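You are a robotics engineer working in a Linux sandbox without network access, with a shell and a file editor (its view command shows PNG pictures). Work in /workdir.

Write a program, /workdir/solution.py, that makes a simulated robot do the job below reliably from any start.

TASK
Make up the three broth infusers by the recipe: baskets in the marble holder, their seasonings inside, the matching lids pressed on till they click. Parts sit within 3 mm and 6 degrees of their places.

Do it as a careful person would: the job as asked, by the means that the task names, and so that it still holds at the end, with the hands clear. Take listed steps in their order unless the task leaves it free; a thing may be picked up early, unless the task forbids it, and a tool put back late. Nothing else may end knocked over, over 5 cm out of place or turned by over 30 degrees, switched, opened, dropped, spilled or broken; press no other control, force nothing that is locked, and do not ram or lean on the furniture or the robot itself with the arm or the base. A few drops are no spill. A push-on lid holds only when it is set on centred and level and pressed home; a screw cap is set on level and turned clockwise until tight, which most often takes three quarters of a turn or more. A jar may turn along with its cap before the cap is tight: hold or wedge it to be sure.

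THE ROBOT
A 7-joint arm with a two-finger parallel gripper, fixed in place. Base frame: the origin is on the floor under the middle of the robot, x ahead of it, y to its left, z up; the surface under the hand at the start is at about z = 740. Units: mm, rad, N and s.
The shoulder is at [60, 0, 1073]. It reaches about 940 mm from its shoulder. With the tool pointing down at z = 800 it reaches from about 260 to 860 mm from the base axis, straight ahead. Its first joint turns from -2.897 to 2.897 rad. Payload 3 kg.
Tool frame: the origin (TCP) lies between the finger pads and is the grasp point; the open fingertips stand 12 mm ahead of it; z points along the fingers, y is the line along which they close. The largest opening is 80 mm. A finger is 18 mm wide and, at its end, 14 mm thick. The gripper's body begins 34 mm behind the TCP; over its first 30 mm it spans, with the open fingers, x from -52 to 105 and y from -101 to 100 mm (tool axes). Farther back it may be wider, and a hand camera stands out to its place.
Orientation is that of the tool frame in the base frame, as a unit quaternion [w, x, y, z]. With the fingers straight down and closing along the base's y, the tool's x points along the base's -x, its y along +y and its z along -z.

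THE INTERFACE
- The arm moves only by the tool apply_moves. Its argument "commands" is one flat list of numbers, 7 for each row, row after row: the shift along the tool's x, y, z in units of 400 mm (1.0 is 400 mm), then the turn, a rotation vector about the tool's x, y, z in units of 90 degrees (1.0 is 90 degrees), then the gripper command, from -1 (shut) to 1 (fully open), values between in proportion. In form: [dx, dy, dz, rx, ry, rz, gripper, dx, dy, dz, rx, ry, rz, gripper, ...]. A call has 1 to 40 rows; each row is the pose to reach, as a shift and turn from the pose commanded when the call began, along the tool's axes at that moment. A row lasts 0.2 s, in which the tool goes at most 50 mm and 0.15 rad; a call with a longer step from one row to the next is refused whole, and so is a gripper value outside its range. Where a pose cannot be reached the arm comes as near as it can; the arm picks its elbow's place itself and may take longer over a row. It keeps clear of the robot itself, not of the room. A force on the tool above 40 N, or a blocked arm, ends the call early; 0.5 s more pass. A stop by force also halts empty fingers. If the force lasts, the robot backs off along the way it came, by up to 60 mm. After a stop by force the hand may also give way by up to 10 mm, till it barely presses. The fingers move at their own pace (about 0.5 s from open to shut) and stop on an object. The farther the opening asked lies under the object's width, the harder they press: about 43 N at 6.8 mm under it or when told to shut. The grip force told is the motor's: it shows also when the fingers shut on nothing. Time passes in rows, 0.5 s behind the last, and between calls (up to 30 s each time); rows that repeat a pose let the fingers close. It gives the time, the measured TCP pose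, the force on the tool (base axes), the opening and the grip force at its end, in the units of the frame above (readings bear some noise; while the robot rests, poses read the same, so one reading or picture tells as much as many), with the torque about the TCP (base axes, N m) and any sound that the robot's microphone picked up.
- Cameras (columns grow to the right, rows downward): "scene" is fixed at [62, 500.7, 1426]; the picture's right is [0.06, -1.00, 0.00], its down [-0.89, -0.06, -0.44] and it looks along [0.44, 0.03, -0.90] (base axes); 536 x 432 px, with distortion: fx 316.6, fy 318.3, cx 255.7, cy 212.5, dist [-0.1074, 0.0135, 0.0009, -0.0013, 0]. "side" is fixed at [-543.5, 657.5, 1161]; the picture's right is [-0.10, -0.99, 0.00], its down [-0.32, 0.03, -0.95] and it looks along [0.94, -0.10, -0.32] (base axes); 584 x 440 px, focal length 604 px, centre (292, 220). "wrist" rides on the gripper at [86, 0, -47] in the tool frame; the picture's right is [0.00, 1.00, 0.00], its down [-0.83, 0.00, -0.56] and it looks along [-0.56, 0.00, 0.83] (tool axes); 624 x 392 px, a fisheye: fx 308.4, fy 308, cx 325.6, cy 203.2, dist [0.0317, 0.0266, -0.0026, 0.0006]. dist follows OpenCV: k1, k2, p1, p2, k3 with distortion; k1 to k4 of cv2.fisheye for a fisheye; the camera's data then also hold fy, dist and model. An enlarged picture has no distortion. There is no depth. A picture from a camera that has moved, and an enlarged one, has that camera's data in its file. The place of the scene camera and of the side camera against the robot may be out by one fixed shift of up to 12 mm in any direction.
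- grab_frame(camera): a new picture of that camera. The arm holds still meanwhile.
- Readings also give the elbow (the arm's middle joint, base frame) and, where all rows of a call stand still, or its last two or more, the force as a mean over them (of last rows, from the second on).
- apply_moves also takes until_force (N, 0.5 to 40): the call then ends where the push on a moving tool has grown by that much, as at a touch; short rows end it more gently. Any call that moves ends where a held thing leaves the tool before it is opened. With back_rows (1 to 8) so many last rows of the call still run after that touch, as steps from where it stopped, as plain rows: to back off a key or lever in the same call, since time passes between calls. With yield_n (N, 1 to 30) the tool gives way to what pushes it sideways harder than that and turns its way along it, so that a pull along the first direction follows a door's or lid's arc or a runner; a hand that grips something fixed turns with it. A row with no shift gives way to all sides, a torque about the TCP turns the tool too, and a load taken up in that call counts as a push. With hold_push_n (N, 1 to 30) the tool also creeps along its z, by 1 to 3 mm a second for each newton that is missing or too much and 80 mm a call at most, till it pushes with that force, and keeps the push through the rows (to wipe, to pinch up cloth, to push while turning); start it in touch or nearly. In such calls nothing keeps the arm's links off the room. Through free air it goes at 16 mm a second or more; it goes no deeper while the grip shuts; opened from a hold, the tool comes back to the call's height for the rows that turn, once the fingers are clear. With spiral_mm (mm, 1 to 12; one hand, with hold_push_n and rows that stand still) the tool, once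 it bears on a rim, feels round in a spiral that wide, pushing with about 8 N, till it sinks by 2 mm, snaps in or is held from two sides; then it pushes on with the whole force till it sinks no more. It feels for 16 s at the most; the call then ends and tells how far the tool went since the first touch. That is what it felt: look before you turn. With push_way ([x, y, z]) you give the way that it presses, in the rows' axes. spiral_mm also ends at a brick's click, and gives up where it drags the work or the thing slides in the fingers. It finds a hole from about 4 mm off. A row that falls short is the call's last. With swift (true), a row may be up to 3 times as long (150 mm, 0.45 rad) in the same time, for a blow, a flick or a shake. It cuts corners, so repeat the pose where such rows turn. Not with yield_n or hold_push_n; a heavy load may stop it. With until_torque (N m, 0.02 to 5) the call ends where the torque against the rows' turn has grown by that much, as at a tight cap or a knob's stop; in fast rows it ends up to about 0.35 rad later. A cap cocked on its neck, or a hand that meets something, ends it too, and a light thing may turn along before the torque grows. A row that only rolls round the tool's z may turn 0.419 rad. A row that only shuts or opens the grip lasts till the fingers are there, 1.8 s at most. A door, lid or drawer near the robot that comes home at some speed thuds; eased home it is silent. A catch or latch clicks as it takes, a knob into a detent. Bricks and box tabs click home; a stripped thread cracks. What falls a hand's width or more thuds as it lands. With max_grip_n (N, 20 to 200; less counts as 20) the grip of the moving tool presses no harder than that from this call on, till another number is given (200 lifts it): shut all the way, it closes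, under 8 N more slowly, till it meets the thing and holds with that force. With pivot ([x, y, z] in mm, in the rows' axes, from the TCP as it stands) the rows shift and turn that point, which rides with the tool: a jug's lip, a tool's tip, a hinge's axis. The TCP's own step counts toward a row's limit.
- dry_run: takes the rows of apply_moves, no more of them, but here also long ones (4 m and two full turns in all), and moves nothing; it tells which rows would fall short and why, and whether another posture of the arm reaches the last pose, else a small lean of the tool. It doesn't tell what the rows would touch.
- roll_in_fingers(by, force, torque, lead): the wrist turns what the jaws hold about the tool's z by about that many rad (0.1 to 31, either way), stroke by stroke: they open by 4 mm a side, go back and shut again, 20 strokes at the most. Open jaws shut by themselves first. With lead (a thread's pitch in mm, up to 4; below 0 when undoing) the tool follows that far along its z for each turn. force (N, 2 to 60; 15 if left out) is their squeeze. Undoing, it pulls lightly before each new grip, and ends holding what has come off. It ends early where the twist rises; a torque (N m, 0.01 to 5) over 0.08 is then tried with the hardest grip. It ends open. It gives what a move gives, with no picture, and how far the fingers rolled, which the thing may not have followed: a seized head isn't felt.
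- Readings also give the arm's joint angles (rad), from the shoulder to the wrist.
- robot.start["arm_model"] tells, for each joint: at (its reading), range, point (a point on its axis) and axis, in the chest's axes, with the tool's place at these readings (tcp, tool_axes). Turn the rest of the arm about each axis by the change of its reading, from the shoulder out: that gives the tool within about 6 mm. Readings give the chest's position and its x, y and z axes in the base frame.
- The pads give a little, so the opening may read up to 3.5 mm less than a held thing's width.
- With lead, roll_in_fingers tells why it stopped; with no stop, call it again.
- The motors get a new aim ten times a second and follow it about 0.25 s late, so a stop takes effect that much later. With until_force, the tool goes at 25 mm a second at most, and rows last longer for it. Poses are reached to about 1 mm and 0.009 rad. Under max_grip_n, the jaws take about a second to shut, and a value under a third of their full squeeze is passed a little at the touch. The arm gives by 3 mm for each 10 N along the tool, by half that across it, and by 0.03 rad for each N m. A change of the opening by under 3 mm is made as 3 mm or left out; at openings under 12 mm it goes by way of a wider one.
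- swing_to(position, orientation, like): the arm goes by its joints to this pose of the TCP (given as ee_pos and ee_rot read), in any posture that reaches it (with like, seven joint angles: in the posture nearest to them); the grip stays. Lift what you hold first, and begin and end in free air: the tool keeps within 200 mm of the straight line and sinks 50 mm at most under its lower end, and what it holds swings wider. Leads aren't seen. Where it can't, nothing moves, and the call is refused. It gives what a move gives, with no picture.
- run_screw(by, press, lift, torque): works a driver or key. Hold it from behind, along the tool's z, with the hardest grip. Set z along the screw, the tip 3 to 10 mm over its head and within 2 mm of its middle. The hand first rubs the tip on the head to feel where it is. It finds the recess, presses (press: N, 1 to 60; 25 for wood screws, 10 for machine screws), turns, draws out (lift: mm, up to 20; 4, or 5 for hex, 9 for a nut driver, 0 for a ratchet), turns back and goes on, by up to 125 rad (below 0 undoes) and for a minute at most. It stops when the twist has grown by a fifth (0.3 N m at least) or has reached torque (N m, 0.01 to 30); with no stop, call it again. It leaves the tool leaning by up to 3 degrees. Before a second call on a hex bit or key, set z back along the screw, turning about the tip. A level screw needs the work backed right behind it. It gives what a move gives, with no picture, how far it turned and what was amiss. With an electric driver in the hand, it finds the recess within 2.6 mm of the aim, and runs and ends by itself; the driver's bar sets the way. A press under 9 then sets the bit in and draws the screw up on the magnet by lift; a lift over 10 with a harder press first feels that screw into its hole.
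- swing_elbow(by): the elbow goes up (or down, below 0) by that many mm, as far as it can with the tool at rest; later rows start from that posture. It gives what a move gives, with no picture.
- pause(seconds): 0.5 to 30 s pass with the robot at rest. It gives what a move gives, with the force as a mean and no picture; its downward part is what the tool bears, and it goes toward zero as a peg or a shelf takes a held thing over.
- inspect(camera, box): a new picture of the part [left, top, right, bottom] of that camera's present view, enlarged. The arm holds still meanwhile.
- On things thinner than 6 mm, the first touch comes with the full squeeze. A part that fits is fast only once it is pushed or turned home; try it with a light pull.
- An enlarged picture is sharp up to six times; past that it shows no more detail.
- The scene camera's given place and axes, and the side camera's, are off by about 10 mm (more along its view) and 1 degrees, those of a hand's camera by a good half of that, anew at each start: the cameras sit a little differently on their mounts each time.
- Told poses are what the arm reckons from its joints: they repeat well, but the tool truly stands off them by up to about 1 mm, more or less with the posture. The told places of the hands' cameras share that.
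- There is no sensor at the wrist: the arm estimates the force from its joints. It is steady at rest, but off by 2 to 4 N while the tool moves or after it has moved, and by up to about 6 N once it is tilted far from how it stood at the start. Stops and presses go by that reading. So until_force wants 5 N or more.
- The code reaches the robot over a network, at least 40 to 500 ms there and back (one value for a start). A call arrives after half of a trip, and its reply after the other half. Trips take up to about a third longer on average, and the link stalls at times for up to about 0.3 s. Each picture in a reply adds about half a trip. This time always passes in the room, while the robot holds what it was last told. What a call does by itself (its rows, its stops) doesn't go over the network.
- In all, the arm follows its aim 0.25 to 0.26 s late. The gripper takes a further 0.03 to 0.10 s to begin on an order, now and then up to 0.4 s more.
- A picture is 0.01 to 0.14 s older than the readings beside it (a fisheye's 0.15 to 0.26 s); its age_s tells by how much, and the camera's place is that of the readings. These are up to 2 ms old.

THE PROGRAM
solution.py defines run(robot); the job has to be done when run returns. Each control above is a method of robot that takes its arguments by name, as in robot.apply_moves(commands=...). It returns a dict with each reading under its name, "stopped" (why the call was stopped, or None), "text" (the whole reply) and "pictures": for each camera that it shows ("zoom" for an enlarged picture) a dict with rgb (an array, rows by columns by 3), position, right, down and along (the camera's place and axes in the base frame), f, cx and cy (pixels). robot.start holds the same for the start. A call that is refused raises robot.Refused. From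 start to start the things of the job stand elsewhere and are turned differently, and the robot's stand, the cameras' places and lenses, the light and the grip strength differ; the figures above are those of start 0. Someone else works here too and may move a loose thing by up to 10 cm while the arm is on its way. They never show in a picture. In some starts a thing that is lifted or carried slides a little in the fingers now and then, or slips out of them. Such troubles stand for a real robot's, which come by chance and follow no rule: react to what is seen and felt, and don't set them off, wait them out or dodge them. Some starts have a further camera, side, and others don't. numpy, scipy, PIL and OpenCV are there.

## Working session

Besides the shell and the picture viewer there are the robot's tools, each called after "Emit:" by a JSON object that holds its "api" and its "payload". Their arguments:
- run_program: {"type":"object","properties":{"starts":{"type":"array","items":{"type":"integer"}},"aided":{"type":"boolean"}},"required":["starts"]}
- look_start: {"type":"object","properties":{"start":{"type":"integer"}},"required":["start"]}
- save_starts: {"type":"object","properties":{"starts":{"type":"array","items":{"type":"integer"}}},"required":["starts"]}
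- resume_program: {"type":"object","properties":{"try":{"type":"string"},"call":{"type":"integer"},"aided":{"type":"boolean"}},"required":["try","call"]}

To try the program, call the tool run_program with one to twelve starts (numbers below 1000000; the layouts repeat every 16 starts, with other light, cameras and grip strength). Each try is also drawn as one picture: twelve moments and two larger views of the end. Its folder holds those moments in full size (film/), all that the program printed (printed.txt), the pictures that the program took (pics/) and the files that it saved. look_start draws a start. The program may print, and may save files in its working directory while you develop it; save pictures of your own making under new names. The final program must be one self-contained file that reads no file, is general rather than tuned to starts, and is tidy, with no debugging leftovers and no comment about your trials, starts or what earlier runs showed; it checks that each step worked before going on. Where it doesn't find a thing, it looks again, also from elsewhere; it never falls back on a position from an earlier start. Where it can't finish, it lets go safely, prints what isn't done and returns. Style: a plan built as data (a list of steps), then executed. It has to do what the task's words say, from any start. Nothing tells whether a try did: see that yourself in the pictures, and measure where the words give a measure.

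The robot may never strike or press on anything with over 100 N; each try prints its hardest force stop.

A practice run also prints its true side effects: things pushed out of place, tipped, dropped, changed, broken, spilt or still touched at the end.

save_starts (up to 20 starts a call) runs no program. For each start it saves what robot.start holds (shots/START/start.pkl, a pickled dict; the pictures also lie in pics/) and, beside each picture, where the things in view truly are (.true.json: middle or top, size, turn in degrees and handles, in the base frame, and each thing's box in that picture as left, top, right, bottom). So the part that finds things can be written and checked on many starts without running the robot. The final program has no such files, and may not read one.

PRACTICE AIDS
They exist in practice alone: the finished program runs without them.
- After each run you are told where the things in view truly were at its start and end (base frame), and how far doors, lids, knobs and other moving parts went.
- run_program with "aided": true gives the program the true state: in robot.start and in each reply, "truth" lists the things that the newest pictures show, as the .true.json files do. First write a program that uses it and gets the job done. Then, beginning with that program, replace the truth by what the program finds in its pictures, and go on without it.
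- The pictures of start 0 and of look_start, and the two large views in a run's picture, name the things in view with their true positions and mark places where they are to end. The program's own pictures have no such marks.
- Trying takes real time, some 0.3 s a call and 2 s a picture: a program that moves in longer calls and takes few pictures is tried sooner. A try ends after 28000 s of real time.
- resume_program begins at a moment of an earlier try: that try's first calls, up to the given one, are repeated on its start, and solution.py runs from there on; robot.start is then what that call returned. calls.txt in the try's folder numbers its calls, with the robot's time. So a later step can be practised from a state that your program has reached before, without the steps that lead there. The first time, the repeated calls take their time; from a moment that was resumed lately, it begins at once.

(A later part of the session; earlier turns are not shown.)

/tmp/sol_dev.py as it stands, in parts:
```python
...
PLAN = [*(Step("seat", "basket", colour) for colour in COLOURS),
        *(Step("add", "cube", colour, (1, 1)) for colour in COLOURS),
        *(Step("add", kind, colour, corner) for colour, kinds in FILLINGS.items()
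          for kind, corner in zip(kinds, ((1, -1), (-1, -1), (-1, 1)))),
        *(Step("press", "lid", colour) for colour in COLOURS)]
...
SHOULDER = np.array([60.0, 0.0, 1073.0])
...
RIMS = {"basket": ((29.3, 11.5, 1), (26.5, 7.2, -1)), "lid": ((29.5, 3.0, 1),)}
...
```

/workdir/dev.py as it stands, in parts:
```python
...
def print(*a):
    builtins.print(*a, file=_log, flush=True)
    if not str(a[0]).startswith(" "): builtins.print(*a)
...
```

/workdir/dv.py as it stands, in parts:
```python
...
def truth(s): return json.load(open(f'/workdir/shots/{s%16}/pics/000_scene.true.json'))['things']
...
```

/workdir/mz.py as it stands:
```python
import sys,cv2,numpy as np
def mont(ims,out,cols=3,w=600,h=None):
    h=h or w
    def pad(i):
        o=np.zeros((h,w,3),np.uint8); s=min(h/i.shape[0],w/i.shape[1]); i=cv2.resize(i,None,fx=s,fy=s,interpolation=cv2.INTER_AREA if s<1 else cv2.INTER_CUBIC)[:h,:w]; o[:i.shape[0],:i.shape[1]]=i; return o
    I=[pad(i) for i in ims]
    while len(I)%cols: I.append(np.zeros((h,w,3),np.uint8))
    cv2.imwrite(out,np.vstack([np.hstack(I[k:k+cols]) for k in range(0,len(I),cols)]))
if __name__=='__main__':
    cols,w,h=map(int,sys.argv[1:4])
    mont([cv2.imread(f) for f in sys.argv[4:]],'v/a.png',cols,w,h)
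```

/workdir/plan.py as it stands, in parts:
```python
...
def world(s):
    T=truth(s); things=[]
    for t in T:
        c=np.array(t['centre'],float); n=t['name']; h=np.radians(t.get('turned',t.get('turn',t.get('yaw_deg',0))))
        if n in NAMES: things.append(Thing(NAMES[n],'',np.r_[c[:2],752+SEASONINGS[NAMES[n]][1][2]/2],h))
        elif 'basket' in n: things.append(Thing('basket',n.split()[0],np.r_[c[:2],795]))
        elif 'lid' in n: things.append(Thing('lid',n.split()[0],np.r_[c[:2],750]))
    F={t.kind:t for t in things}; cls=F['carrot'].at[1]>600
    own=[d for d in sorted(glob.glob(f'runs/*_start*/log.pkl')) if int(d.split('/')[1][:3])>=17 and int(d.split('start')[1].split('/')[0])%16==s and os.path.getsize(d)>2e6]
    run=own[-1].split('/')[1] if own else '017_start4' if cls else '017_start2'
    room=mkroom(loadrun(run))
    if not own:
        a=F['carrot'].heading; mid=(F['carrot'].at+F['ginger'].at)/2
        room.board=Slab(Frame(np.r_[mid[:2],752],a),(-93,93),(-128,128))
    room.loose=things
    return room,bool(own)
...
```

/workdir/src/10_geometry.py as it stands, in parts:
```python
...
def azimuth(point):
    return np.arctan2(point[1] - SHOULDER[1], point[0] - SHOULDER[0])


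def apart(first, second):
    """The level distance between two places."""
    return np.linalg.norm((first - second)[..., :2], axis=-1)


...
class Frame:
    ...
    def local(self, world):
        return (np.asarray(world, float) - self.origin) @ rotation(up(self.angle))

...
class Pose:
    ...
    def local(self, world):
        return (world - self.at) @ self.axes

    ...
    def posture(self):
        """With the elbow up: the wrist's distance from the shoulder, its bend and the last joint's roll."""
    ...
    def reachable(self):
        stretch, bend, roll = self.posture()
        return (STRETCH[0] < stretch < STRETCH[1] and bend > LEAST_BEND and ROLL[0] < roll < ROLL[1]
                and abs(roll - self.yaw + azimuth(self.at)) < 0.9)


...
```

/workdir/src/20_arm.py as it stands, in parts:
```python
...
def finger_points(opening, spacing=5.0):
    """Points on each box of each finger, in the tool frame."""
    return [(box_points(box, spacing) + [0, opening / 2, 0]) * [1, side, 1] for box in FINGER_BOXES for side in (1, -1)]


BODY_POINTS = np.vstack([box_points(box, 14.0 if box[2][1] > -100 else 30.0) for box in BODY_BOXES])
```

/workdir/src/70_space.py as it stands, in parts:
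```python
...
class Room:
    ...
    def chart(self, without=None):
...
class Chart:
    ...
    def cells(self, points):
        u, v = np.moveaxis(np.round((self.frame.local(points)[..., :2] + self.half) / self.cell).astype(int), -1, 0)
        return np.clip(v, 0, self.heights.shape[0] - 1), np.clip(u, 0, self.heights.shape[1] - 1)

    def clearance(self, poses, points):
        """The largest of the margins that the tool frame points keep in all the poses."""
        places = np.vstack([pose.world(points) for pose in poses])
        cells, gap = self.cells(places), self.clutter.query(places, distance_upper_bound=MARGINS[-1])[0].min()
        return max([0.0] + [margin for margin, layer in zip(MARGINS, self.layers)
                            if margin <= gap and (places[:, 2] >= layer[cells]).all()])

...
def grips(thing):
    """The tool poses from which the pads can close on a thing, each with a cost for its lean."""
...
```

```bash
cd /workdir && cat src/55_room.py src/60_seasonings.py; cat dev.py dv.py lg.sh ed.py; ls runs
```

```text
# ---------------------------------------------------------------- card, board and clutter

def stereo(first, second):
    """The places of the marks that two pictures have in common."""
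    sift = cv2.SIFT_create(contrastThreshold=0.015)
    (marks, looks), (others, other_looks) = (
        sift.detectAndCompute(cv2.cvtColor(view.picture["rgb"], cv2.COLOR_RGB2GRAY), None) for view in (first, second))
    pairs = [best for best, next_best in cv2.BFMatcher().knnMatch(looks, other_looks, k=2)
             if best.distance < 0.8 * next_best.distance]
    rays = first.rays([marks[pair.queryIdx].pt for pair in pairs])
    other_rays = second.rays([others[pair.trainIdx].pt for pair in pairs])
    across, base = np.cross(rays, other_rays), second.at - first.at
    size = np.linalg.norm(across, axis=1) + 1e-9
    depth = (np.cross(base, other_rays) * across).sum(1) / size ** 2
    return (first.at + depth[:, None] * rays)[(np.abs(across @ base) / size < 1.5) & (depth > 0)]


def on_card(u, rise):
    """Card frame places from the distance to the right and up the slope."""
    return np.stack([u, rise * np.sin(CARD_LEAN), rise * np.cos(CARD_LEAN)], -1)


def find_card(views, holder):
    """The ground under the recipe card, in the frame of its lower right corner; or None."""
    marks = holder.local(np.vstack([stereo(*pair) for pair in itertools.combinations(views, 2)]))
    u, v, z = (marks + up(HOLDER_TOP - TABLE)).T
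    raised = (z > 40) & (z < 270) & (v > 40) & (v < 400) & (np.abs(u) < 450)
    if raised.sum() < 15:
        return None
    u, foot = u[raised], (v - z * np.tan(CARD_LEAN))[raised]
    line = least_squares(lambda ab: ab[0] + ab[1] * u - foot, [np.median(foot), 0.0], loss="cauchy", f_scale=3.0)
    if (np.abs(line.fun) < 4).sum() < 15:
        return None
    frame = Frame(holder.world([0, line.x[0], TABLE - HOLDER_TOP]), holder.angle + np.arctan(line.x[1]))
    along = np.arange(-600.0, 500.0)
    places = frame.world(on_card(*np.meshgrid(along, np.arange(20.0, 160.0, 2))))
    light = np.concatenate([view.colours(places).min(-1) for view in views])
    paper = np.nanquantile(np.vstack([light, 0 * along]), 0.7, axis=0)
    window = np.r_[-np.ones(20), np.ones(20), np.zeros(int(CARD_WIDTH) - 40), np.ones(20), -np.ones(20)]
    right = along[np.correlate(paper, window).argmax() + len(window) - 20]
    return Slab(Frame(frame.world([right, 0, 0]), frame.angle), (-CARD_WIDTH, 0), (0, CARD_LENGTH * np.sin(CARD_LEAN)))


def find_board(view, white):
    """The top of the dark board, if all of it is in the picture; or None."""
    places, colours = view.plan(np.array([*view.at[:2], BOARD_TOP]), 400, 2.0)
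    dark = (classify(cv2.GaussianBlur(colours, (0, 0), 0.8), white) == "board").astype(np.uint8)
    dark = cv2.morphologyEx(dark, cv2.MORPH_OPEN, disc(1))
    solid = cv2.morphologyEx(cv2.morphologyEx(dark, cv2.MORPH_CLOSE, disc(8)), cv2.MORPH_OPEN, disc(20))
    for blob in blobs(solid, 38000 / 4, 65000 / 4):
        middle, (width, length), degrees = cv2.minAreaRect(places[blob][:, :2].astype(np.float32))
        if blob.sum() * 4 > 0.8 * width * length:
            frame = Frame(np.array([*middle, BOARD_TOP]), np.radians(degrees))
            return Slab(frame, (-width / 2, width / 2), (-length / 2, length / 2))
    return None


def find_clutter(views, white, middle, reach):
    """Places where something hides the table in one picture while none shows it bare.
    What is known has to be hidden in the pictures."""
    places = np.vstack([Frame(np.array([*middle[:2], TABLE + height])).grid((reach, reach), 3.0)
                        for height in np.linspace(0, CLUTTER_HEIGHT, 12)])
    covered, bare = [], []
    for view in views:
        colours = cv2.GaussianBlur(view.colours(places), (0, 0), 0.5)
        bare.append(np.isin(classify(colours, white), ("table", "shadow")))
        covered.append(~np.isnan(colours[..., 0]) & (apart(view.level(places, TABLE), middle) < reach))
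    taken = np.any(covered, 0) & ~np.any(bare, 0)
    return places[cv2.morphologyEx(taken.astype(np.uint8), cv2.MORPH_OPEN, disc(2)) > 0]


# ---------------------------------------------------------------- seasonings

def surface(kind):
    """Points on a seasoning, about its middle."""
    shape, size, _ = SEASONINGS[kind]
    points = np.array([[*(np.cos(rise) * way[:2]), np.sin(rise)]
                       for rise in np.linspace(-1.5, 1.5, 12) for way in circle(24) @ rotation(up(0.01))])
    for axes in ROUND_ABOUT[shape]:
        points[:, axes] /= np.linalg.norm(points[:, axes], axis=1, keepdims=True)
    return points * size / 2


def spot_seasonings(view, white, middle, reach):
    """(kind, place at the height of the middle) of all patches with a seasoning's shade and size."""
    places, colours = view.plan(middle, reach + 20, 1.0)
    names = classify(cv2.GaussianBlur(colours, (0, 0), 0.8), white)
    radius = np.hypot(*np.mgrid[-20:21, -20:21])
    core, ring = radius <= 7.5, (radius >= 15) & (radius <= 20)
    found = []
    for kind in SEASONINGS:
        score = cv2.filter2D((names == kind).astype(np.float32), -1, core / core.sum() - 1.5 * ring / ring.sum())
        found += [(kind, places[blob].mean(0)) for blob in blobs(score > 0.55, 3, 400)]
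    return found


def silhouette(names, kind):
    """The cells (of 0.5 mm) that the seasoning in the middle covers, or None."""
    around, counts = np.unique(np.r_[names[0], names[-1], names[:, 0], names[:, -1]], return_counts=True)
    mask = ~np.isin(names, [*GROUNDS, *PALE, *around[counts > 60]]) | np.isin(names, PALE if kind in PALE else kind)
    if kind not in PALE:
        mask = cv2.morphologyEx(mask.astype(np.uint8), cv2.MORPH_CLOSE, disc(4))
    mask = cv2.morphologyEx(mask.astype(np.uint8), cv2.MORPH_OPEN, disc(14 if kind in PALE else 6))
    return next((blob for blob in blobs(mask, 600, 3200) if blob[38:59, 38:59].mean() > 0.5), None)


def lettering(colours, white, blob):
    """The depth of the darkest stroke in a patch: it tells a label from a pale seasoning."""
    light = np.where(blob, cv2.GaussianBlur(np.nan_to_num(shades(colours, white)[..., 2]), (0, 0), 1.0), -3.0)
    return cv2.morphologyEx(light, cv2.MORPH_BLACKHAT, disc(12))[cv2.erode(blob.astype(np.uint8), disc(5)) > 0].max()


def fit_seasoning(view, white, kind, guess):
    """The middle and the heading that explain a seasoning's silhouette near the guess, and the misfit; or None."""
    places, colours = view.plan(guess, 24, 0.5)
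    names = classify(cv2.GaussianBlur(colours, (0, 0), 1.0), white)
    blob = silhouette(names, kind)
    if blob is None or np.isnan(colours[cv2.dilate(blob.astype(np.uint8), disc(2)) > 0]).any():
        return None
    ways, sight = circle(24)[:, :2], guess - view.at
    extents = ((places[blob] - guess)[:, :2] @ ways.T).max(0)
    basis, points, fits = np.c_[ways, np.ones(len(ways))], surface(kind), []
    for heading in np.radians(np.arange(0, 180, 3)):
        turned = points @ rotation(up(heading)).T
        shadow = turned[:, :2] - np.outer(turned[:, 2], sight[:2] / sight[2])
        values, squares = np.linalg.lstsq(basis, extents - (shadow @ ways.T).max(0), rcond=None)[:2]
        fits.append((np.sqrt(squares[0] / len(ways)), heading, *values))
    misfit, heading, dx, dy, growth = min(fits)
    misfit += abs(growth) / 2 + (12 * lettering(colours, white, blob) if kind in PALE else 3 * (names[blob] != kind).mean())
    return (guess + [dx, dy, 0], heading, misfit) if misfit < (3.0 if kind in PALE else 4.0) else None


def inside(view, white, top):
    """The shades, in cells of 1 mm, of what lies in the basket with that top."""
    middle = np.array([*top[:2], WELL_FLOOR + 14])
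    places, colours = view.plan(middle, 45, 1.0)
    seen = shades(cv2.GaussianBlur(colours, (0, 0), 1.2), white)
    around = apart(places, middle) > 38
    return np.where(apart(places, middle)[..., None] < 25, seen - np.nanmedian(seen[around], 0), 0)


def changed_area(before, now):
    changed = (np.abs(now - before) > [0.15, 0.15, 0.2]).any(-1)
    return cv2.morphologyEx(changed.astype(np.uint8), cv2.MORPH_OPEN, disc(2)).sum()



# ---------------------------------------------------------------- DEV ONLY
import pickle, time as _t, traceback
_send, _look, _run, _carry_out = Arm.send, Cook.look, run, Cook.carry_out
_log = open("log.txt", "w"); _n = [0]; _shots = []; _step = [""]
import builtins
def print(*a):
    builtins.print(*a, file=_log, flush=True)
    if not str(a[0]).startswith(" "): builtins.print(*a)
def _dsend(self, rows, **o):
    ok = _send(self, rows, **o); r = self.reply; _n[0] += 1
    extra = [l for l in r["text"].split("\n") if any(w in l.lower() for w in ("sound", "click", "reach", "stop", "heard", "short", "thud"))]
    print(" ", _n[0], f"t{r['time']:.0f}", len(rows), o, f"j{self.jaws:.0f}", np.round(r["ee_pos"], 1), "err", np.round(r["ee_pos"] - rows[-1].at, 1), f"y{self.aim.yaw - azimuth(self.aim.at):.2f} l{np.linalg.norm(self.aim.lean):.2f} o{r['opening']:.1f} g{r['grasp_force']:.0f}", np.round(r["wrist_force"]), np.round(r["joint angles"], 1), *extra)
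    return ok
def _dlook(self):
    v = _look(self); _n[0] += 1
    _shots.append(dict(n=_n[0], step=_step[0], pic=v.picture, mount=self.mount, white=self.white, pose=(self.arm.pose.at, self.arm.pose.yaw, self.arm.pose.lean), opening=self.arm.opening))
    print(" ", _n[0], "look", len(_shots) - 1)
    return v
def _dcarry(self, step):
    _step[0] = str(step); print("  ==", step, f"cpu {_t.process_time():.0f}")
    _state[0] = self
    return _carry_out(self, step)
_state = [None]
_elbow = Arm.raise_elbow
def _delbow(self):
    r0 = self.reply; _elbow(self); r = self.reply
    if r is not r0:
        _n[0] += 1; print(" ", _n[0], "elbow", f"t{r['time']:.0f}", np.round(r["ee_pos"] - np.array(r0["ee_pos"]), 1), np.round(r0["elbow"]), np.round(r["elbow"]), np.round(r["joint angles"], 1), r["stopped"])
Arm.raise_elbow = _delbow
Arm.send, Cook.look, Cook.carry_out = _dsend, _dlook, _dcarry
def run(robot):
    try: _run(robot)
    finally:
        c = _state[0]; d = {}
        if c:
            f = lambda s: s and (s.frame.origin, s.frame.angle, s.u, s.v)
            d = dict(holder=f(c.room.holder), card=f(c.room.card), board=f(c.room.board), clutter=c.room.clutter.data)
        for e in _shots: e["pic"] = {**e["pic"], "rgb": cv2.imencode(".png", e["pic"]["rgb"])[1]}
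        pickle.dump(dict(shots=_shots, **d), open("log.pkl", "wb"))
import glob,json,pickle
for f in sorted(glob.glob('/workdir/src/*.py')): exec(compile(open(f).read(),f,'exec'))
from mz import mont
np.set_printoptions(precision=2,suppress=True,linewidth=170)
def loadpic(f):
    p=json.load(open(f[:-4]+'.json')); p={k:(np.array(v) if isinstance(v,list) else v) for k,v in p.items()}; p['rgb']=cv2.imread(f)[...,::-1].copy(); return p
def u8(c,g=1.0): return np.clip(np.nan_to_num(c)*g,0,255).astype('u1')[...,::-1].copy()
def truth(s): return json.load(open(f'/workdir/shots/{s%16}/pics/000_scene.true.json'))['things']
def loadrun(d):
    L=pickle.load(open(f'/workdir/runs/{d}/log.pkl','rb'))
    for e in L['shots']: e['pic']['rgb']=cv2.imdecode(e['pic']['rgb'],1)
    return L
def shotview(L,k,hide=True):
    e=L['shots'][k]; v=View(e['pic'],e['mount']); pose=Pose(*e['pose'])
    if hide and e['mount'].any():
        for p in finger_points(e['opening'],10.0): v.hide(pose.world(p))
    return v,pose,e
def mkroom(L):
    S=lambda t: t and Slab(Frame(t[0],t[1]),t[2],t[3])
    r=Room(S(L['holder']).frame); r.card=S(L['card']); r.board=S(L['board']); r.clutter=cKDTree(L['clutter']); return r
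def dots(im,px,col,z=2):
    for p in px: cv2.circle(im,(int(round((p[0]+.5)*z)),int(round((p[1]+.5)*z))),1,col,-1)
def big(v,z=2,g=1.3,raw=True): return cv2.resize(u8(v.picture['rgb'].astype('f4') if raw else v.rgb,g),None,fx=z,fy=z,interpolation=cv2.INTER_CUBIC)
def old_board_views():
    cal=pickle.load(open('/workdir/cal6.pkl','rb'))
    for s in (2,3,4,6,9,10):
        L={e['tag']:e for e in pickle.load(open(f'/workdir/runs/006_start{s}/log.pkl','rb'))}; m,o,a=cal[s]; H=Frame(o,a)
        V={t:View(e['pic'],m) for t,e in L.items() if 'dist' in e['pic']}
        for t,v in V.items():
            for P in finger_points(80): v.hide(Pose(*L[t]['aim']).world(P))
        w=np.median([np.nanmedian(V[t+'f'].colours(H.world([[[u,v,0] for u in (-132,-46,46,132) for v in range(-28,40,4)]])),(0,1)) for t in ('c0','c1','c2','c3','c4','c5')],0)
        for tag in ('bd','bn'): yield s,tag,V[tag],w,H
def garlic(s): return np.array([t['centre'] for t in truth(s) if 'clove' in t['name']][0])
#!/bin/sh
# lg.sh RUN 'from' 'to' : condensed log
sed -n "/$2/,/$3/p" runs/$1/log.txt | sed -e 's/\] \[[-0-9. ]*\]\( stopped.*\| heard.*\|\)$/]\1/' -e "s/{'until_force': \([0-9]*\).0}/uf\1/" -e "s/{'max_grip_n': \([0-9]*\).0}/mg\1/" -e 's/ {} / /' -e 's/  */ /g' -e 's/; the commanded.*//' | cut -c1-150 | head -${4:-40}
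def sub(p,a,b):
    s=open('src/'+p).read(); assert s.count(a)>=1,(p,a); open('src/'+p,'w').write(s.replace(a,b))
def between(p,a,b,new):
    s=open('src/'+p).read(); i=s.index(a); j=s.index(b,i+1) if b else len(s); open('src/'+p,'w').write(s[:i]+new+s[j:])
002_start0
003_start0
004_start0
005_start0
006_start1
006_start10
006_start11
006_start12
006_start2
006_start3
006_start4
006_start5
006_start6
006_start7
006_start8
006_start9
007_start0
008_start0
009_start0
010_start0
011_start0
012_start0
013_start0
014_start0
015_start0
016_start0
016_start1
016_start2
017_start1
017_start2
017_start4
017_start5
018_start4
019_start4
020_start2
```

```bash
cd /workdir && cat > t35.py <<'E'
from plan import *
import sys
s=int(sys.argv[1]); kind=sys.argv[2]; col=sys.argv[3] if len(sys.argv)>3 else ''
room,own=world(s)
for st in PLAN:
    c=[t for t in room.loose if t.name==(st.kind,st.colour if st.kind in RIMS else '')]
    if not c: continue
    th=min(c,key=lambda t:apart(t.at,room.holder.frame.origin))
    if th.name==(kind,col): break
    room.loose.remove(th)
ch=room.chart(without=th)
print(th, 'holder-local', room.holder.frame.local(th.at), 'az',azimuth(th.at), 'r', apart(th.at,SHOULDER))
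for p,cost in grips(th):
    st,b,roll=p.posture()
    if st<722 and b>0.1:
        P=p.world(BODY_POINTS); gap=ch.clutter.query(P)[0]; k=gap.argmin()
        print(f"y{p.yaw-azimuth(p.at):.2f} t{p.tilt:.1f} st{st:.0f} b{b:.2f} roll{roll:.2f} reach{int(p.reachable())} body{ch.clearance([p],BODY_POINTS)} gap{gap.min():.0f} at{BODY_POINTS[k]} fing{ch.clearance([p],np.vstack(finger_points(th.jaws)))} c{cost:.1f}")
E
python t35.py 4 shallot | head -70; grep -n "shallot" runs/017_start4/log.txt; ./lg.sh 017_start4 '== add the shallot' '== add the mush' 14
```

```text
Thing(kind='shallot', colour='', at=array([191., 821., 760.]), heading=np.float64(0.0), misfit=0.0) holder-local [-334.44   -9.48   -9.96] az 1.412568638338912 r 831.3855904452519
y2.03 t-0.9 st714 b1.01 roll1.29 reach1 body0.0 gap1 at[   6.17 -102.   -112.  ] fing1.5 c3.1
y2.18 t-0.9 st700 b0.83 roll1.26 reach0 body1.5 gap2 at[  18.5 -102.  -112. ] fing1.5 c3.6
y2.03 t-0.8 st714 b0.98 roll1.37 reach1 body0.0 gap0 at[  -6.17 -102.   -112.  ] fing1.5 c2.9
y2.18 t-0.8 st701 b0.80 roll1.37 reach1 body0.0 gap1 at[   6.17 -102.    -99.  ] fing1.5 c3.3
y2.03 t-0.7 st714 b0.97 roll1.46 reach1 body0.0 gap1 at[ -18.5  -88.4 -112. ] fing1.5 c2.7
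y2.18 t-0.7 st702 b0.79 roll1.49 reach1 body0.0 gap1 at[  -6.17 -102.    -86.  ] fing1.5 c3.1
y2.03 t-0.6 st716 b0.97 roll1.56 reach1 body0.0 gap1 at[ -15.  -90. -112.] fing1.5 c2.4
y2.18 t-0.6 st705 b0.80 roll1.62 reach1 body0.0 gap0 at[   6.17 -102.   -112.  ] fing1.5 c2.9
y2.03 t-0.5 st719 b1.01 roll1.68 reach0 body1.5 gap5 at[ -18.5 -102.   -99. ] fing1.5 c2.1
y2.18 t-0.5 st708 b0.83 roll1.75 reach1 body0.0 gap1 at[  -6.17 -102.   -112.  ] fing1.5 c2.6
y2.18 t-0.4 st714 b0.90 roll1.88 reach1 body0.0 gap1 at[ -18.5 -102.  -112. ] fing1.5 c2.3
y2.18 t-0.3 st721 b1.05 roll2.00 reach0 body1.5 gap4 at[ -18.5 -102.   -99. ] fing1.5 c2.1
y-0.96 t0.3 st721 b1.05 roll-1.14 reach0 body1.5 gap3 at[  45.  105. -112.] fing1.5 c2.1
y-0.96 t0.4 st714 b0.90 roll-1.26 reach1 body0.0 gap1 at[  15.  105. -112.] fing1.5 c5.3
y-1.11 t0.5 st719 b1.01 roll-1.46 reach0 body1.5 gap5 at[ 18.5 102.  -99. ] fing1.5 c5.2
y-0.96 t0.5 st708 b0.83 roll-1.39 reach1 body0.0 gap1 at[   6.17  102.   -112.  ] fing1.5 c5.6
y-1.11 t0.6 st716 b0.97 roll-1.58 reach1 body0.0 gap1 at[  15.  105. -112.] fing1.5 c5.4
y-0.96 t0.6 st705 b0.80 roll-1.52 reach1 body0.0 gap0 at[  -6.17  102.   -112.  ] fing1.5 c5.8
y-1.11 t0.7 st714 b0.97 roll-1.68 reach1 body0.0 gap1 at[  18.5   88.4 -112. ] fing1.5 c5.7
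y-0.96 t0.7 st702 b0.79 roll-1.65 reach1 body0.0 gap1 at[  6.17 102.   -86.  ] fing1.5 c6.1
y-1.11 t0.8 st714 b0.98 roll-1.77 reach1 body0.0 gap0 at[   6.17  102.   -112.  ] fing1.5 c5.9
y-0.96 t0.8 st701 b0.80 roll-1.77 reach1 body0.0 gap1 at[ -6.17 102.   -99.  ] fing1.5 c6.3
262:  == add the shallot of the green infuser cpu 39
 == add the shallot of the green infuser cpu 39
 217 t417 16 j33 [189.4 821.6 813.1] err [ 0.1 0.1 -0.2] y3.30 l0.29 o32.7 g0 [-2. -2. -2.]
 218 look 45
 219 elbow t419 [ 0.2 -0.3 1. ] [ 168. 306. 1110.] [ 130. 314. 1128.] [ 1.3 1.2 0.2 1. -0.1 0.7 -3.3] None
 220 t421 5 j33 [190.3 819.9 813.4] err [ 0.2 -0.5 0.7] y3.41 l0.20 o32.7 g0 [-3. -1. 0.]
 221 t424 12 uf8 j33 [190.1 820.4 767.8] err [-0. 0. 0.1] y3.40 l0.20 o32.7 g0 [-1. 2. -1.]
 222 t425 1 mg20 j14 [190.1 820.4 767.9] err [0. 0. 0.1] y3.40 l0.20 o15.4 g6 [-1. 2. -0.]
 223 t427 4 j14 [190.1 820.9 812.2] err [-0. 0.5 -0.5] y3.40 l0.19 o15.4 g7 [-1. 0. -2.]
 224 t433 26 j14 [499.9 517. 838.5] err [ 1.5 1.5 -0.5] y3.17 l0.20 o15.4 g7 [-2. 1. 1.]
 225 t435 6 uf8 j14 [498.3 515.8 820.6] err [-0.1 0.3 -0.4] y3.17 l0.21 o15.4 g7 [-1. -0. 1.]
 226 t436 2 j28 [498.3 515.7 820.7] err [ 0. -0.1 0.1] y3.17 l0.21 o28.4 g0 [-0. -0. 1.]
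 227 t437 3 j28 [497.8 515.2 865. ] err [-0.5 -0.5 -0.7] y3.17 l0.21 o28.4 g0 [-2. 0. -2.]
 228 t440 11 j80 [436.9 519. 881.3] err [1.1 0.7 0.5] y2.32 l0.35 o79.9 g0 [-1. 1. -1.]
 229 look 46
```

```bash
cd /workdir && python -c "
from dv import *
for t in truth(4): print(t)
" | cut -c1-260
```

```text
{'name': 'yellow infuser basket', 'centre': [586.0, 431.0, 767.0], 'size': [58.0, 58.0, 55.0], 'yaw': -38.0, 'tilt': 0, 'foot_top_z': [740.0, 795.0], 'box': [131, 293, 164, 323]}
{'name': 'bouillon cube', 'centre': [240.0, 855.0, 759.0], 'size': [15.0, 15.0, 15.0], 'yaw': -73.0, 'tilt': 0, 'foot_top_z': [752.0, 767.0], 'box': [358, 435, 371, 448]}
{'name': 'ginger chunk', 'centre': [225.0, 772.0, 760.0], 'size': [22.0, 18.0, 15.0], 'yaw': -60.0, 'tilt': 1, 'foot_top_z': [752.0, 767.0], 'box': [346, 390, 358, 405]}
{'name': 'lime chunk', 'centre': [211.0, 688.0, 761.0], 'size': [18.0, 18.0, 17.0], 'yaw': -47.0, 'tilt': 0, 'foot_top_z': [752.0, 769.0], 'box': [335, 351, 346, 362]}
{'name': 'spring onion chunk', 'centre': [93.0, 752.0, 760.0], 'size': [22.0, 16.0, 15.0], 'yaw': -34.0, 'tilt': 0, 'foot_top_z': [752.0, 767.0], 'box': [391, 355, 404, 366]}
{'name': 'red infuser basket', 'centre': [638.0, 498.0, 767.0], 'size': [58.0, 58.0, 55.0], 'yaw': -32.0, 'tilt': 0, 'foot_top_z': [740.0, 795.0], 'box': [113, 329, 150, 360]}
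{'name': 'bouillon cube', 'centre': [275.0, 806.0, 759.0], 'size': [15.0, 15.0, 15.0], 'yaw': -71.0, 'tilt': 0, 'foot_top_z': [752.0, 767.0], 'box': [333, 418, 345, 431]}
{'name': 'small peeled clove', 'centre': [142.0, 786.0, 760.0], 'size': [24.0, 17.0, 15.0], 'yaw': -58.0, 'tilt': 0, 'foot_top_z': [752.0, 767.0], 'box': [382, 381, 393, 391]}
{'name': 'lemongrass chunk', 'centre': [162.0, 654.0, 759.0], 'size': [22.0, 16.0, 15.0], 'yaw': -45.0, 'tilt': 0, 'foot_top_z': [752.0, 767.0], 'box': [345, 327, 357, 338]}
{'name': 'red cherry pepper', 'centre': [260.0, 723.0, 760.0], 'size': [22.0, 18.0, 17.0], 'yaw': -32.0, 'tilt': 0, 'foot_top_z': [752.0, 769.0], 'box': [323, 377, 333, 386]}
{'name': 'green infuser basket', 'centre': [448.0, 330.0, 767.0], 'size': [58.0, 58.0, 55.0], 'yaw': -23.0, 'tilt': 0, 'foot_top_z': [740.0, 795.0], 'box': [179, 236, 206, 266]}
{'name': 'bouillon cube', 'centre': [309.0, 757.0, 759.0], 'size': [15.0, 15.0, 15.0], 'yaw': -69.0, 'tilt': 0, 'foot_top_z': [752.0, 767.0], 'box': [309, 402, 320, 414]}
{'name': 'carrot chunk', 'centre': [176.0, 737.0, 759.0], 'size': [20.0, 20.0, 15.0], 'yaw': -56.0, 'tilt': 0, 'foot_top_z': [752.0, 767.0], 'box': [358, 366, 369, 376]}
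{'name': 'mushroom cap', 'centre': [127.0, 703.0, 760.0], 'size': [21.0, 21.0, 16.0], 'yaw': -43.0, 'tilt': 0, 'foot_top_z': [752.0, 767.0], 'box': [369, 342, 379, 352]}
{'name': 'small shallot', 'centre': [191.0, 821.0, 760.0], 'size': [24.0, 16.0, 16.0], 'yaw': -80.0, 'tilt': 0, 'foot_top_z': [752.0, 768.0], 'box': [371, 407, 382, 419]}
{'name': 'yellow infuser lid', 'centre': [764.0, 447.0, 755.0], 'size': [59.0, 59.0, 30.0], 'yaw': -31.0, 'tilt': 0, 'foot_top_z': [740.0, 770.0], 'box': [67, 328, 94, 357]}
```

```bash
cd /workdir && sed -i "s/t.get('turned',t.get('turn',t.get('yaw_deg',0)))/t['yaw']/; /print(truth(0)\[0\])/d" plan.py && time python plan.py
```

```text
0  cube r852 c3.3 n15 y3.2 t-0.5 m12
1 * cube r859 cinf n0
2 * basketr r861 c6.0 n3 y0.7 t0.6 m20 | cube r833 c2.7 n47 y3.3 t-0.3 m20
3  cube r851 c3.8 n13 y3.2 t-0.5 m12
4 * cube r874 c4.2 n7 y3.3 t-0.5 m12
5 * cube r844 c3.6 n17 y3.4 t-0.3 m20 | lidy r880 c3.0 n5 y3.2 t-0.6 m20
6  cube r850 c3.8 n22 y3.3 t-0.3 m20
7  cube r844 c3.2 n29 y3.4 t-0.3 m20
8  basketr r850 c5.3 n13 y0.6 t0.5 m20 | cube r854 c4.2 n12 y2.7 t-0.4 m12
9  cube r847 c3.7 n22 y3.3 t-0.3 m20
10  basketr r847 c5.9 n6 y0.7 t0.7 m12 | cube r847 c3.7 n17 y3.4 t-0.3 m20
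11  basketr r867 cinf n0 | cube r830 c2.6 n40 y2.6 t-0.4 m12
12  basketr r855 c5.3 n15 y0.5 t0.6 m20 | cube r845 c3.6 n18 y3.4 t-0.3 m20
13  cube r870 c4.0 n7 y3.2 t-0.5 m12 | lidy r879 cinf n0
14  cube r857 cinf n0 | lidy r852 c5.9 n4 y0.5 t0.5 m12
15  cube r853 c3.8 n12 y2.7 t-0.4 m12
real	1m5.048s
user	1m4.695s
sys	0m0.532s
```

```bash
cd /workdir && python t35.py 1 cube | head -5;  cat > t35.py <<'E'
from plan import *
import sys
s=int(sys.argv[1]); kind=sys.argv[2]; col=sys.argv[3] if len(sys.argv)>3 else ''; nth=int(sys.argv[4]) if len(sys.argv)>4 else 0
room,own=world(s)
for st in PLAN:
    c=[t for t in room.loose if t.name==(st.kind,st.colour if st.kind in RIMS else '')]
    if not c: continue
    th=min(c,key=lambda t:apart(t.at,room.holder.frame.origin))
    if th.name==(kind,col):
        if nth==0: break
        nth-=1
    room.loose.remove(th)
ch=room.chart(without=th)
print(th, 'holder-local', room.holder.frame.local(th.at), 'az',azimuth(th.at), 'r', apart(th.at,SHOULDER))
for p,cost in grips(th):
    st,b,roll=p.posture()
    if st<722 and b>0.1:
        P=p.world(BODY_POINTS); gap=ch.clutter.query(P)[0]; k=gap.argmin(); hg=P[:,2]-ch.heights[ch.cells(P)]
        print(f"y{p.yaw-azimuth(p.at):.2f} t{p.tilt:.1f} st{st:.0f} b{b:.2f} roll{roll:.2f} reach{int(p.reachable())} body{ch.clearance([p],BODY_POINTS)} gap{gap.min():.0f} at{BODY_POINTS[k].round()} h{hg.min():.0f} fing{ch.clearance([p],np.vstack(finger_points(th.jaws)))} c{cost:.1f}")
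E
python t35.py 1 cube '' 2 | head -50; python t35.py 14 cube '' 2 | head -50
```

```text
Thing(kind='cube', colour='', at=array([776. , 365. , 759.5]), heading=np.float64(-1.7453292519943295), misfit=0.0) holder-local [-254.64   49.34  -10.57] az 0.4714382137656448 r 803.6672196873529
y3.32 t-0.9 st700 b0.17 roll4.20 reach0 body1.5 gap118 at[  18.5 -102.   -34. ] fing1.5 c4.5
y1.89 t-0.9 st706 b1.10 roll1.16 reach1 body0.0 gap17 at[ -60.  -60. -200.] fing1.5 c4.0
y3.47 t-0.9 st686 b0.25 roll4.77 reach0 body1.5 gap131 at[  18.5 -102.   -34. ] fing1.5 c4.0
y2.04 t-0.9 st690 b0.93 roll1.14 reach0 body0.0 gap22 at[ -45.  -90. -170.] fing1.5 c3.6
Thing(kind='cube', colour='', at=array([769. , 485. , 759.5]), heading=np.float64(-1.8151424220741028), misfit=0.0) holder-local [-374.64   42.28  -10.57] az 0.5999490807160142 r 859.0145516811691
y2.30 t-0.9 st713 b0.75 roll1.42 reach1 body0.0 gap1 at[-18. -75. -86.] h-15 fing1.5 c2.2
y2.45 t-0.9 st706 b0.59 roll1.43 reach0 body0.0 gap1 at[-18. -88. -86.] h-15 fing1.5 c2.7
y2.60 t-0.9 st706 b0.44 roll1.54 reach0 body0.0 gap1 at[  18.  -88. -112.] h-15 fing1.5 c3.1
y2.75 t-0.9 st720 b0.41 roll2.16 reach0 body0.0 gap1 at[  -6. -102.  -34.] h-15 fing1.5 c3.6
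y2.30 t-0.8 st714 b0.75 roll1.56 reach1 body0.0 gap1 at[  -6.  -61. -112.] h-8 fing1.5 c2.0
y2.45 t-0.8 st707 b0.58 roll1.60 reach1 body0.0 gap0 at[  -6.  -88. -112.] h-8 fing1.5 c2.5
y2.60 t-0.8 st704 b0.44 roll1.72 reach1 body0.0 gap1 at[ -18. -102.  -60.] h-8 fing1.5 c2.9
y2.75 t-0.8 st710 b0.34 roll2.07 reach1 body0.0 gap1 at[  -6. -102.  -47.] h-8 fing1.5 c3.3
y3.27 t-0.7 st697 b0.17 roll3.45 reach0 body0.0 gap9 at[  18. -102.  -34.] h8 fing1.5 c3.5
y3.42 t-0.7 st700 b0.26 roll3.92 reach0 body1.5 gap23 at[  18. -102.  -34.] h8 fing1.5 c3.1
y2.30 t-0.7 st717 b0.77 roll1.71 reach1 body0.0 gap1 at[ -18.  -61. -112.] h-1 fing1.5 c1.8
y2.45 t-0.7 st709 b0.60 roll1.77 reach1 body0.0 gap1 at[ -18.  -75. -112.] h-1 fing1.5 c2.2
y2.60 t-0.7 st703 b0.46 roll1.89 reach1 body0.0 gap1 at[  -6. -102.  -86.] h-1 fing1.5 c2.7
y2.75 t-0.7 st700 b0.34 roll2.10 reach1 body0.0 gap1 at[  -6. -102.  -86.] h-1 fing1.5 c3.1
y2.90 t-0.7 st700 b0.24 roll2.45 reach0 body0.0 gap1 at[   6. -102.  -60.] h-1 fing1.5 c3.5
y3.05 t-0.7 st695 b0.14 roll2.94 reach0 body0.0 gap1 at[ 18. -88. -34.] h6 fing1.5 c4.0
y3.12 t-0.6 st692 b0.24 roll3.08 reach0 body0.0 gap1 at[  18. -102.  -47.] h6 fing1.5 c3.8
y3.27 t-0.6 st694 b0.26 roll3.48 reach0 body6.0 gap6 at[  18. -102.  -34.] h15 fing1.5 c3.3
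y3.42 t-0.6 st697 b0.34 roll3.81 reach0 body6.0 gap19 at[  18. -102.  -34.] h15 fing1.5 c2.9
y2.30 t-0.6 st720 b0.86 roll1.88 reach0 body1.5 gap3 at[ -18.  -61. -112.] h5 fing1.5 c1.5
y2.45 t-0.6 st712 b0.66 roll1.94 reach1 body0.0 gap1 at[-18. -75. -73.] h5 fing1.5 c2.0
y2.60 t-0.6 st706 b0.52 roll2.08 reach1 body0.0 gap1 at[ -18. -102.  -60.] h5 fing1.5 c2.4
y2.75 t-0.6 st701 b0.41 roll2.28 reach1 body0.0 gap1 at[-18. -88. -47.] h5 fing1.5 c2.9
y2.90 t-0.6 st696 b0.32 roll2.54 reach1 body0.0 gap1 at[   6. -102.  -99.] h5 fing1.5 c3.3
y3.05 t-0.6 st693 b0.25 roll2.88 reach0 body0.0 gap1 at[  18. -102.  -34.] h12 fing1.5 c3.8
y3.12 t-0.5 st701 b0.41 roll3.10 reach1 body0.0 gap1 at[  18. -102.  -73.] h17 fing1.5 c3.5
y3.27 t-0.5 st701 b0.43 roll3.39 reach1 body1.5 gap3 at[  18. -102.  -34.] h23 fing1.5 c3.0
y3.42 t-0.5 st704 b0.48 roll3.66 reach0 body12.0 gap15 at[  18. -102.  -34.] h20 fing1.5 c2.6
y2.45 t-0.5 st718 b0.78 roll2.11 reach0 body1.5 gap5 at[ -45.  -90. -112.] h12 fing1.5 c1.7
y2.60 t-0.5 st712 b0.64 roll2.26 reach1 body0.0 gap1 at[  -6.  -88. -112.] h12 fing1.5 c2.1
y2.75 t-0.5 st707 b0.54 roll2.45 reach1 body0.0 gap1 at[  -6.  -88. -112.] h12 fing1.5 c2.6
y2.90 t-0.5 st703 b0.46 roll2.68 reach1 body0.0 gap0 at[  18. -102.  -99.] h12 fing1.5 c3.0
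y3.05 t-0.5 st701 b0.42 roll2.96 reach1 body0.0 gap1 at[  18. -102.  -34.] h17 fing1.5 c3.5
y3.12 t-0.4 st712 b0.62 roll3.11 reach1 body0.0 gap1 at[  18. -102.  -47.] h23 fing1.5 c3.2
y3.27 t-0.4 st712 b0.63 roll3.33 reach1 body0.0 gap1 at[  18. -102.  -47.] h35 fing1.5 c2.8
y3.42 t-0.4 st714 b0.67 roll3.55 reach0 body6.0 gap12 at[  18. -102.  -34.] h23 fing1.5 c2.3
y2.60 t-0.4 st721 b0.85 roll2.41 reach0 body0.0 gap1 at[ -18.  -88. -112.] h18 fing1.5 c1.9
y2.75 t-0.4 st717 b0.72 roll2.58 reach1 body0.0 gap1 at[ -18. -102. -112.] h18 fing1.5 c2.3
y2.90 t-0.4 st714 b0.66 roll2.78 reach1 body1.5 gap2 at[ -18. -102.  -86.] h18 fing1.5 c2.8
y3.05 t-0.4 st712 b0.62 roll3.00 reach1 body0.0 gap1 at[  18. -102.  -73.] h23 fing1.5 c3.2
y-0.02 t0.4 st712 b0.62 roll-0.04 reach1 body0.0 gap1 at[-18. 102. -47.] h4 fing1.5 c6.2
y0.13 t0.4 st712 b0.63 roll0.19 reach1 body0.0 gap1 at[-18. 102. -47.] h4 fing1.5 c5.8
y0.28 t0.4 st714 b0.67 roll0.41 reach1 body1.5 gap12 at[-18. 102. -34.] h6 fing1.5 c5.3
y0.43 t0.4 st717 b0.75 roll0.60 reach1 body1.5 gap25 at[-18.  88. -34.] h2 fing1.5 c4.9
y-0.55 t0.4 st721 b0.85 roll-0.73 reach0 body0.0 gap1 at[  18.   88. -112.] h-2 fing1.5 c4.9
y-0.39 t0.4 st717 b0.72 roll-0.57 reach1 body0.0 gap1 at[  18.  102. -112.] h-2 fing1.5 c5.3
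y-0.24 t0.4 st714 b0.66 roll-0.36 reach1 body1.5 gap2 at[ 18. 102. -86.] h4 fing1.5 c5.8
y-0.09 t0.4 st712 b0.62 roll-0.14 reach1 body0.0 gap1 at[-18. 102. -73.] h4 fing1.5 c6.2
y-0.02 t0.5 st701 b0.41 roll-0.05 reach1 body0.0 gap1 at[-18. 102. -73.] h-8 fing1.5 c6.5
Thing(kind='cube', colour='', at=array([769. , 481. , 759.5]), heading=np.float64(-1.9373154697137058), misfit=0.0) holder-local [-370.83   41.78  -10.61] az 0.5960956609073835 r 856.7625108511693
y2.18 t-0.9 st720 b0.92 roll1.48 reach0 body0.0 gap1 at[-18. -61. -86.] h-15 fing1.5 c2.2
y2.33 t-0.9 st710 b0.71 roll1.40 reach0 body0.0 gap1 at[   6.  -61. -112.] h-15 fing1.5 c2.7
y2.48 t-0.9 st704 b0.55 roll1.43 reach0 body0.0 gap1 at[  18.  -75. -112.] h-15 fing1.5 c3.1
y2.63 t-0.9 st706 b0.41 roll1.57 reach0 body0.0 gap1 at[  -6. -102.  -34.] h-15 fing1.5 c3.6
y2.78 t-0.9 st722 b0.40 roll2.23 reach0 body0.0 gap1 at[   6. -102.  -73.] h-15 fing1.5 c4.0
y3.45 t-0.8 st720 b0.42 roll3.74 reach0 body0.0 gap31 at[  18. -102.  -34.] h0 fing1.5 c2.9
y2.18 t-0.8 st720 b0.92 roll1.57 reach0 body0.0 gap1 at[  -6.  -61. -112.] h-8 fing1.5 c2.0
y2.33 t-0.8 st711 b0.70 roll1.54 reach1 body0.0 gap1 at[-18. -88. -60.] h-8 fing1.5 c2.5
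y2.48 t-0.8 st704 b0.55 roll1.60 reach1 body0.0 gap1 at[-18. -75. -60.] h-8 fing1.5 c2.9
y2.63 t-0.8 st703 b0.41 roll1.75 reach1 body0.0 gap0 at[   6. -102.  -99.] h-8 fing1.5 c3.3
y2.78 t-0.8 st713 b0.34 roll2.21 reach1 body0.0 gap1 at[  -6. -102.  -47.] h-8 fing1.5 c3.8
y3.00 t-0.7 st698 b0.18 roll2.82 reach0 body0.0 gap1 at[  18. -102.  -34.] h8 fing1.5 c4.0
y3.30 t-0.7 st699 b0.19 roll3.52 reach0 body1.5 gap11 at[  18. -102.  -34.] h8 fing1.5 c3.1
y3.45 t-0.7 st699 b0.28 roll4.00 reach0 body1.5 gap27 at[  18. -102.  -34.] h8 fing1.5 c2.7
y2.33 t-0.7 st713 b0.72 roll1.70 reach1 body0.0 gap1 at[ -18.  -75. -112.] h-1 fing1.5 c2.2
y2.48 t-0.7 st705 b0.56 roll1.78 reach1 body0.0 gap1 at[ -18.  -75. -112.] h-1 fing1.5 c2.7
y2.63 t-0.7 st701 b0.43 roll1.91 reach1 body0.0 gap1 at[  -6. -102.  -86.] h-1 fing1.5 c3.1
y2.78 t-0.7 st699 b0.31 roll2.15 reach1 body0.0 gap1 at[   6. -102.  -47.] h-1 fing1.5 c3.5
y2.93 t-0.7 st699 b0.22 roll2.57 reach0 body0.0 gap1 at[   6. -102.  -60.] h6 fing1.5 c4.0
y3.00 t-0.6 st692 b0.26 roll2.76 reach0 body0.0 gap1 at[  18. -102.  -34.] h15 fing1.5 c3.8
y3.15 t-0.6 st690 b0.23 roll3.17 reach0 body0.0 gap1 at[  18. -102.  -34.] h15 fing1.5 c3.3
y3.30 t-0.6 st692 b0.27 roll3.57 reach0 body6.0 gap8 at[  18. -102.  -34.] h15 fing1.5 c2.9
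y3.45 t-0.6 st696 b0.34 roll3.88 reach0 body6.0 gap23 at[  18. -102.  -34.] h15 fing1.5 c2.4
y2.33 t-0.6 st717 b0.78 roll1.85 reach1 body1.5 gap2 at[-18. -75. -99.] h5 fing1.5 c2.0
y2.48 t-0.6 st709 b0.62 roll1.95 reach1 body0.0 gap1 at[ -15.  -90. -112.] h5 fing1.5 c2.4
y2.63 t-0.6 st703 b0.49 roll2.11 reach1 body0.0 gap1 at[-18. -88. -73.] h5 fing1.5 c2.9
y2.78 t-0.6 st698 b0.38 roll2.31 reach1 body0.0 gap1 at[ -18. -102.  -73.] h5 fing1.5 c3.3
y2.93 t-0.6 st694 b0.29 roll2.59 reach0 body0.0 gap1 at[  18. -102.  -34.] h12 fing1.5 c3.8
y3.00 t-0.5 st699 b0.42 roll2.86 reach1 body0.0 gap0 at[  18. -102.  -99.] h17 fing1.5 c3.5
y3.15 t-0.5 st699 b0.40 roll3.16 reach1 body0.0 gap1 at[  18. -102.  -34.] h23 fing1.5 c3.0
y3.30 t-0.5 st700 b0.42 roll3.45 reach1 body1.5 gap4 at[  18. -102.  -34.] h20 fing1.5 c2.6
y3.45 t-0.5 st703 b0.48 roll3.71 reach0 body12.0 gap19 at[  18. -102.  -34.] h20 fing1.5 c2.1
y2.48 t-0.5 st715 b0.72 roll2.12 reach1 body1.5 gap4 at[ -45.  -90. -112.] h12 fing1.5 c2.1
y2.63 t-0.5 st709 b0.60 roll2.28 reach1 body0.0 gap1 at[  -6.  -88. -112.] h12 fing1.5 c2.6
y2.78 t-0.5 st704 b0.50 roll2.48 reach1 body0.0 gap1 at[  -6. -102.  -99.] h12 fing1.5 c3.0
y2.93 t-0.5 st700 b0.44 roll2.73 reach1 body0.0 gap1 at[  -6. -102.  -47.] h17 fing1.5 c3.5
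y3.00 t-0.4 st710 b0.61 roll2.92 reach1 body0.0 gap1 at[  18. -102.  -73.] h23 fing1.5 c3.2
y3.15 t-0.4 st710 b0.60 roll3.15 reach1 body0.0 gap1 at[  18. -102.  -73.] h35 fing1.5 c2.8
y3.30 t-0.4 st710 b0.61 roll3.38 reach1 body1.5 gap2 at[  18. -102.  -34.] h23 fing1.5 c2.3
y3.45 t-0.4 st713 b0.66 roll3.60 reach0 body12.0 gap14 at[  18. -102.  -34.] h23 fing1.5 c1.9
y2.63 t-0.4 st718 b0.78 roll2.43 reach0 body0.0 gap1 at[ -18.  -88. -112.] h18 fing1.5 c2.3
y2.78 t-0.4 st714 b0.68 roll2.61 reach1 body0.0 gap1 at[ -15.  -90. -112.] h18 fing1.5 c2.8
y2.93 t-0.4 st711 b0.63 roll2.82 reach1 body0.0 gap1 at[  -6. -102.  -34.] h23 fing1.5 c3.2
y-0.14 t0.4 st710 b0.61 roll-0.22 reach1 body0.0 gap1 at[-18. 102. -73.] h4 fing1.5 c6.2
y0.01 t0.4 st710 b0.60 roll0.01 reach1 body0.0 gap1 at[-18. 102. -73.] h4 fing1.5 c5.8
y0.16 t0.4 st710 b0.61 roll0.24 reach1 body1.5 gap2 at[-18. 102. -34.] h6 fing1.5 c5.3
y0.31 t0.4 st713 b0.66 roll0.46 reach1 body1.5 gap14 at[-18. 102. -34.] h2 fing1.5 c4.9
y0.46 t0.4 st716 b0.74 roll0.65 reach1 body1.5 gap30 at[-18. 102. -34.] h2 fing1.5 c4.5
y0.61 t0.4 st721 b0.87 roll0.81 reach0 body1.5 gap44 at[-18.  88. -34.] h2 fing1.5 c4.0Traceback (most recent call last):
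  File "/workdir/t35.py", line 17, in <module>
    print(f"y{p.yaw-azimuth(p.at):.2f} t{p.tilt:.1f} st{st:.0f} b{b:.2f} roll{roll:.2f} reach{int(p.reachable())} body{ch.clearance([p],BODY_POINTS)} gap{gap.min():.0f} at{BODY_POINTS[k]} fing{ch.clearance([p],np.vstack(finger_points(th.jaws)))} c{cost:.1f}")
    ~~~~~^^^^^^^^^^^^^^^^^^^^^^^^^^^^^^^^^^^^^^^^^^^^^^^^^^^^^^^^^^^^^^^^^^^^^^^^^^^^^^^^^^^^^^^^^^^^^^^^^^^^^^^^^^^^^^^^^^^^^^^^^^^^^^^^^^^^^^^^^^^^^^^^^^^^^^^^^^^^^^^^^^^^^^^^^^^^^^^^^^^^^^^^^^^^^^^^^^^^^^^^^^^^^^^^^^^^^^^^^^^^^^^^^^^^^^^^^^^^^^^^^^^^^^^^^^
BrokenPipeError: [Errno 32] Broken pipe
Exception ignored on flushing sys.stdout:
BrokenPipeError: [Errno 32] Broken pipe
Exception ignored on flushing sys.stdout:
BrokenPipeError: [Errno 32] Broken pipe
```

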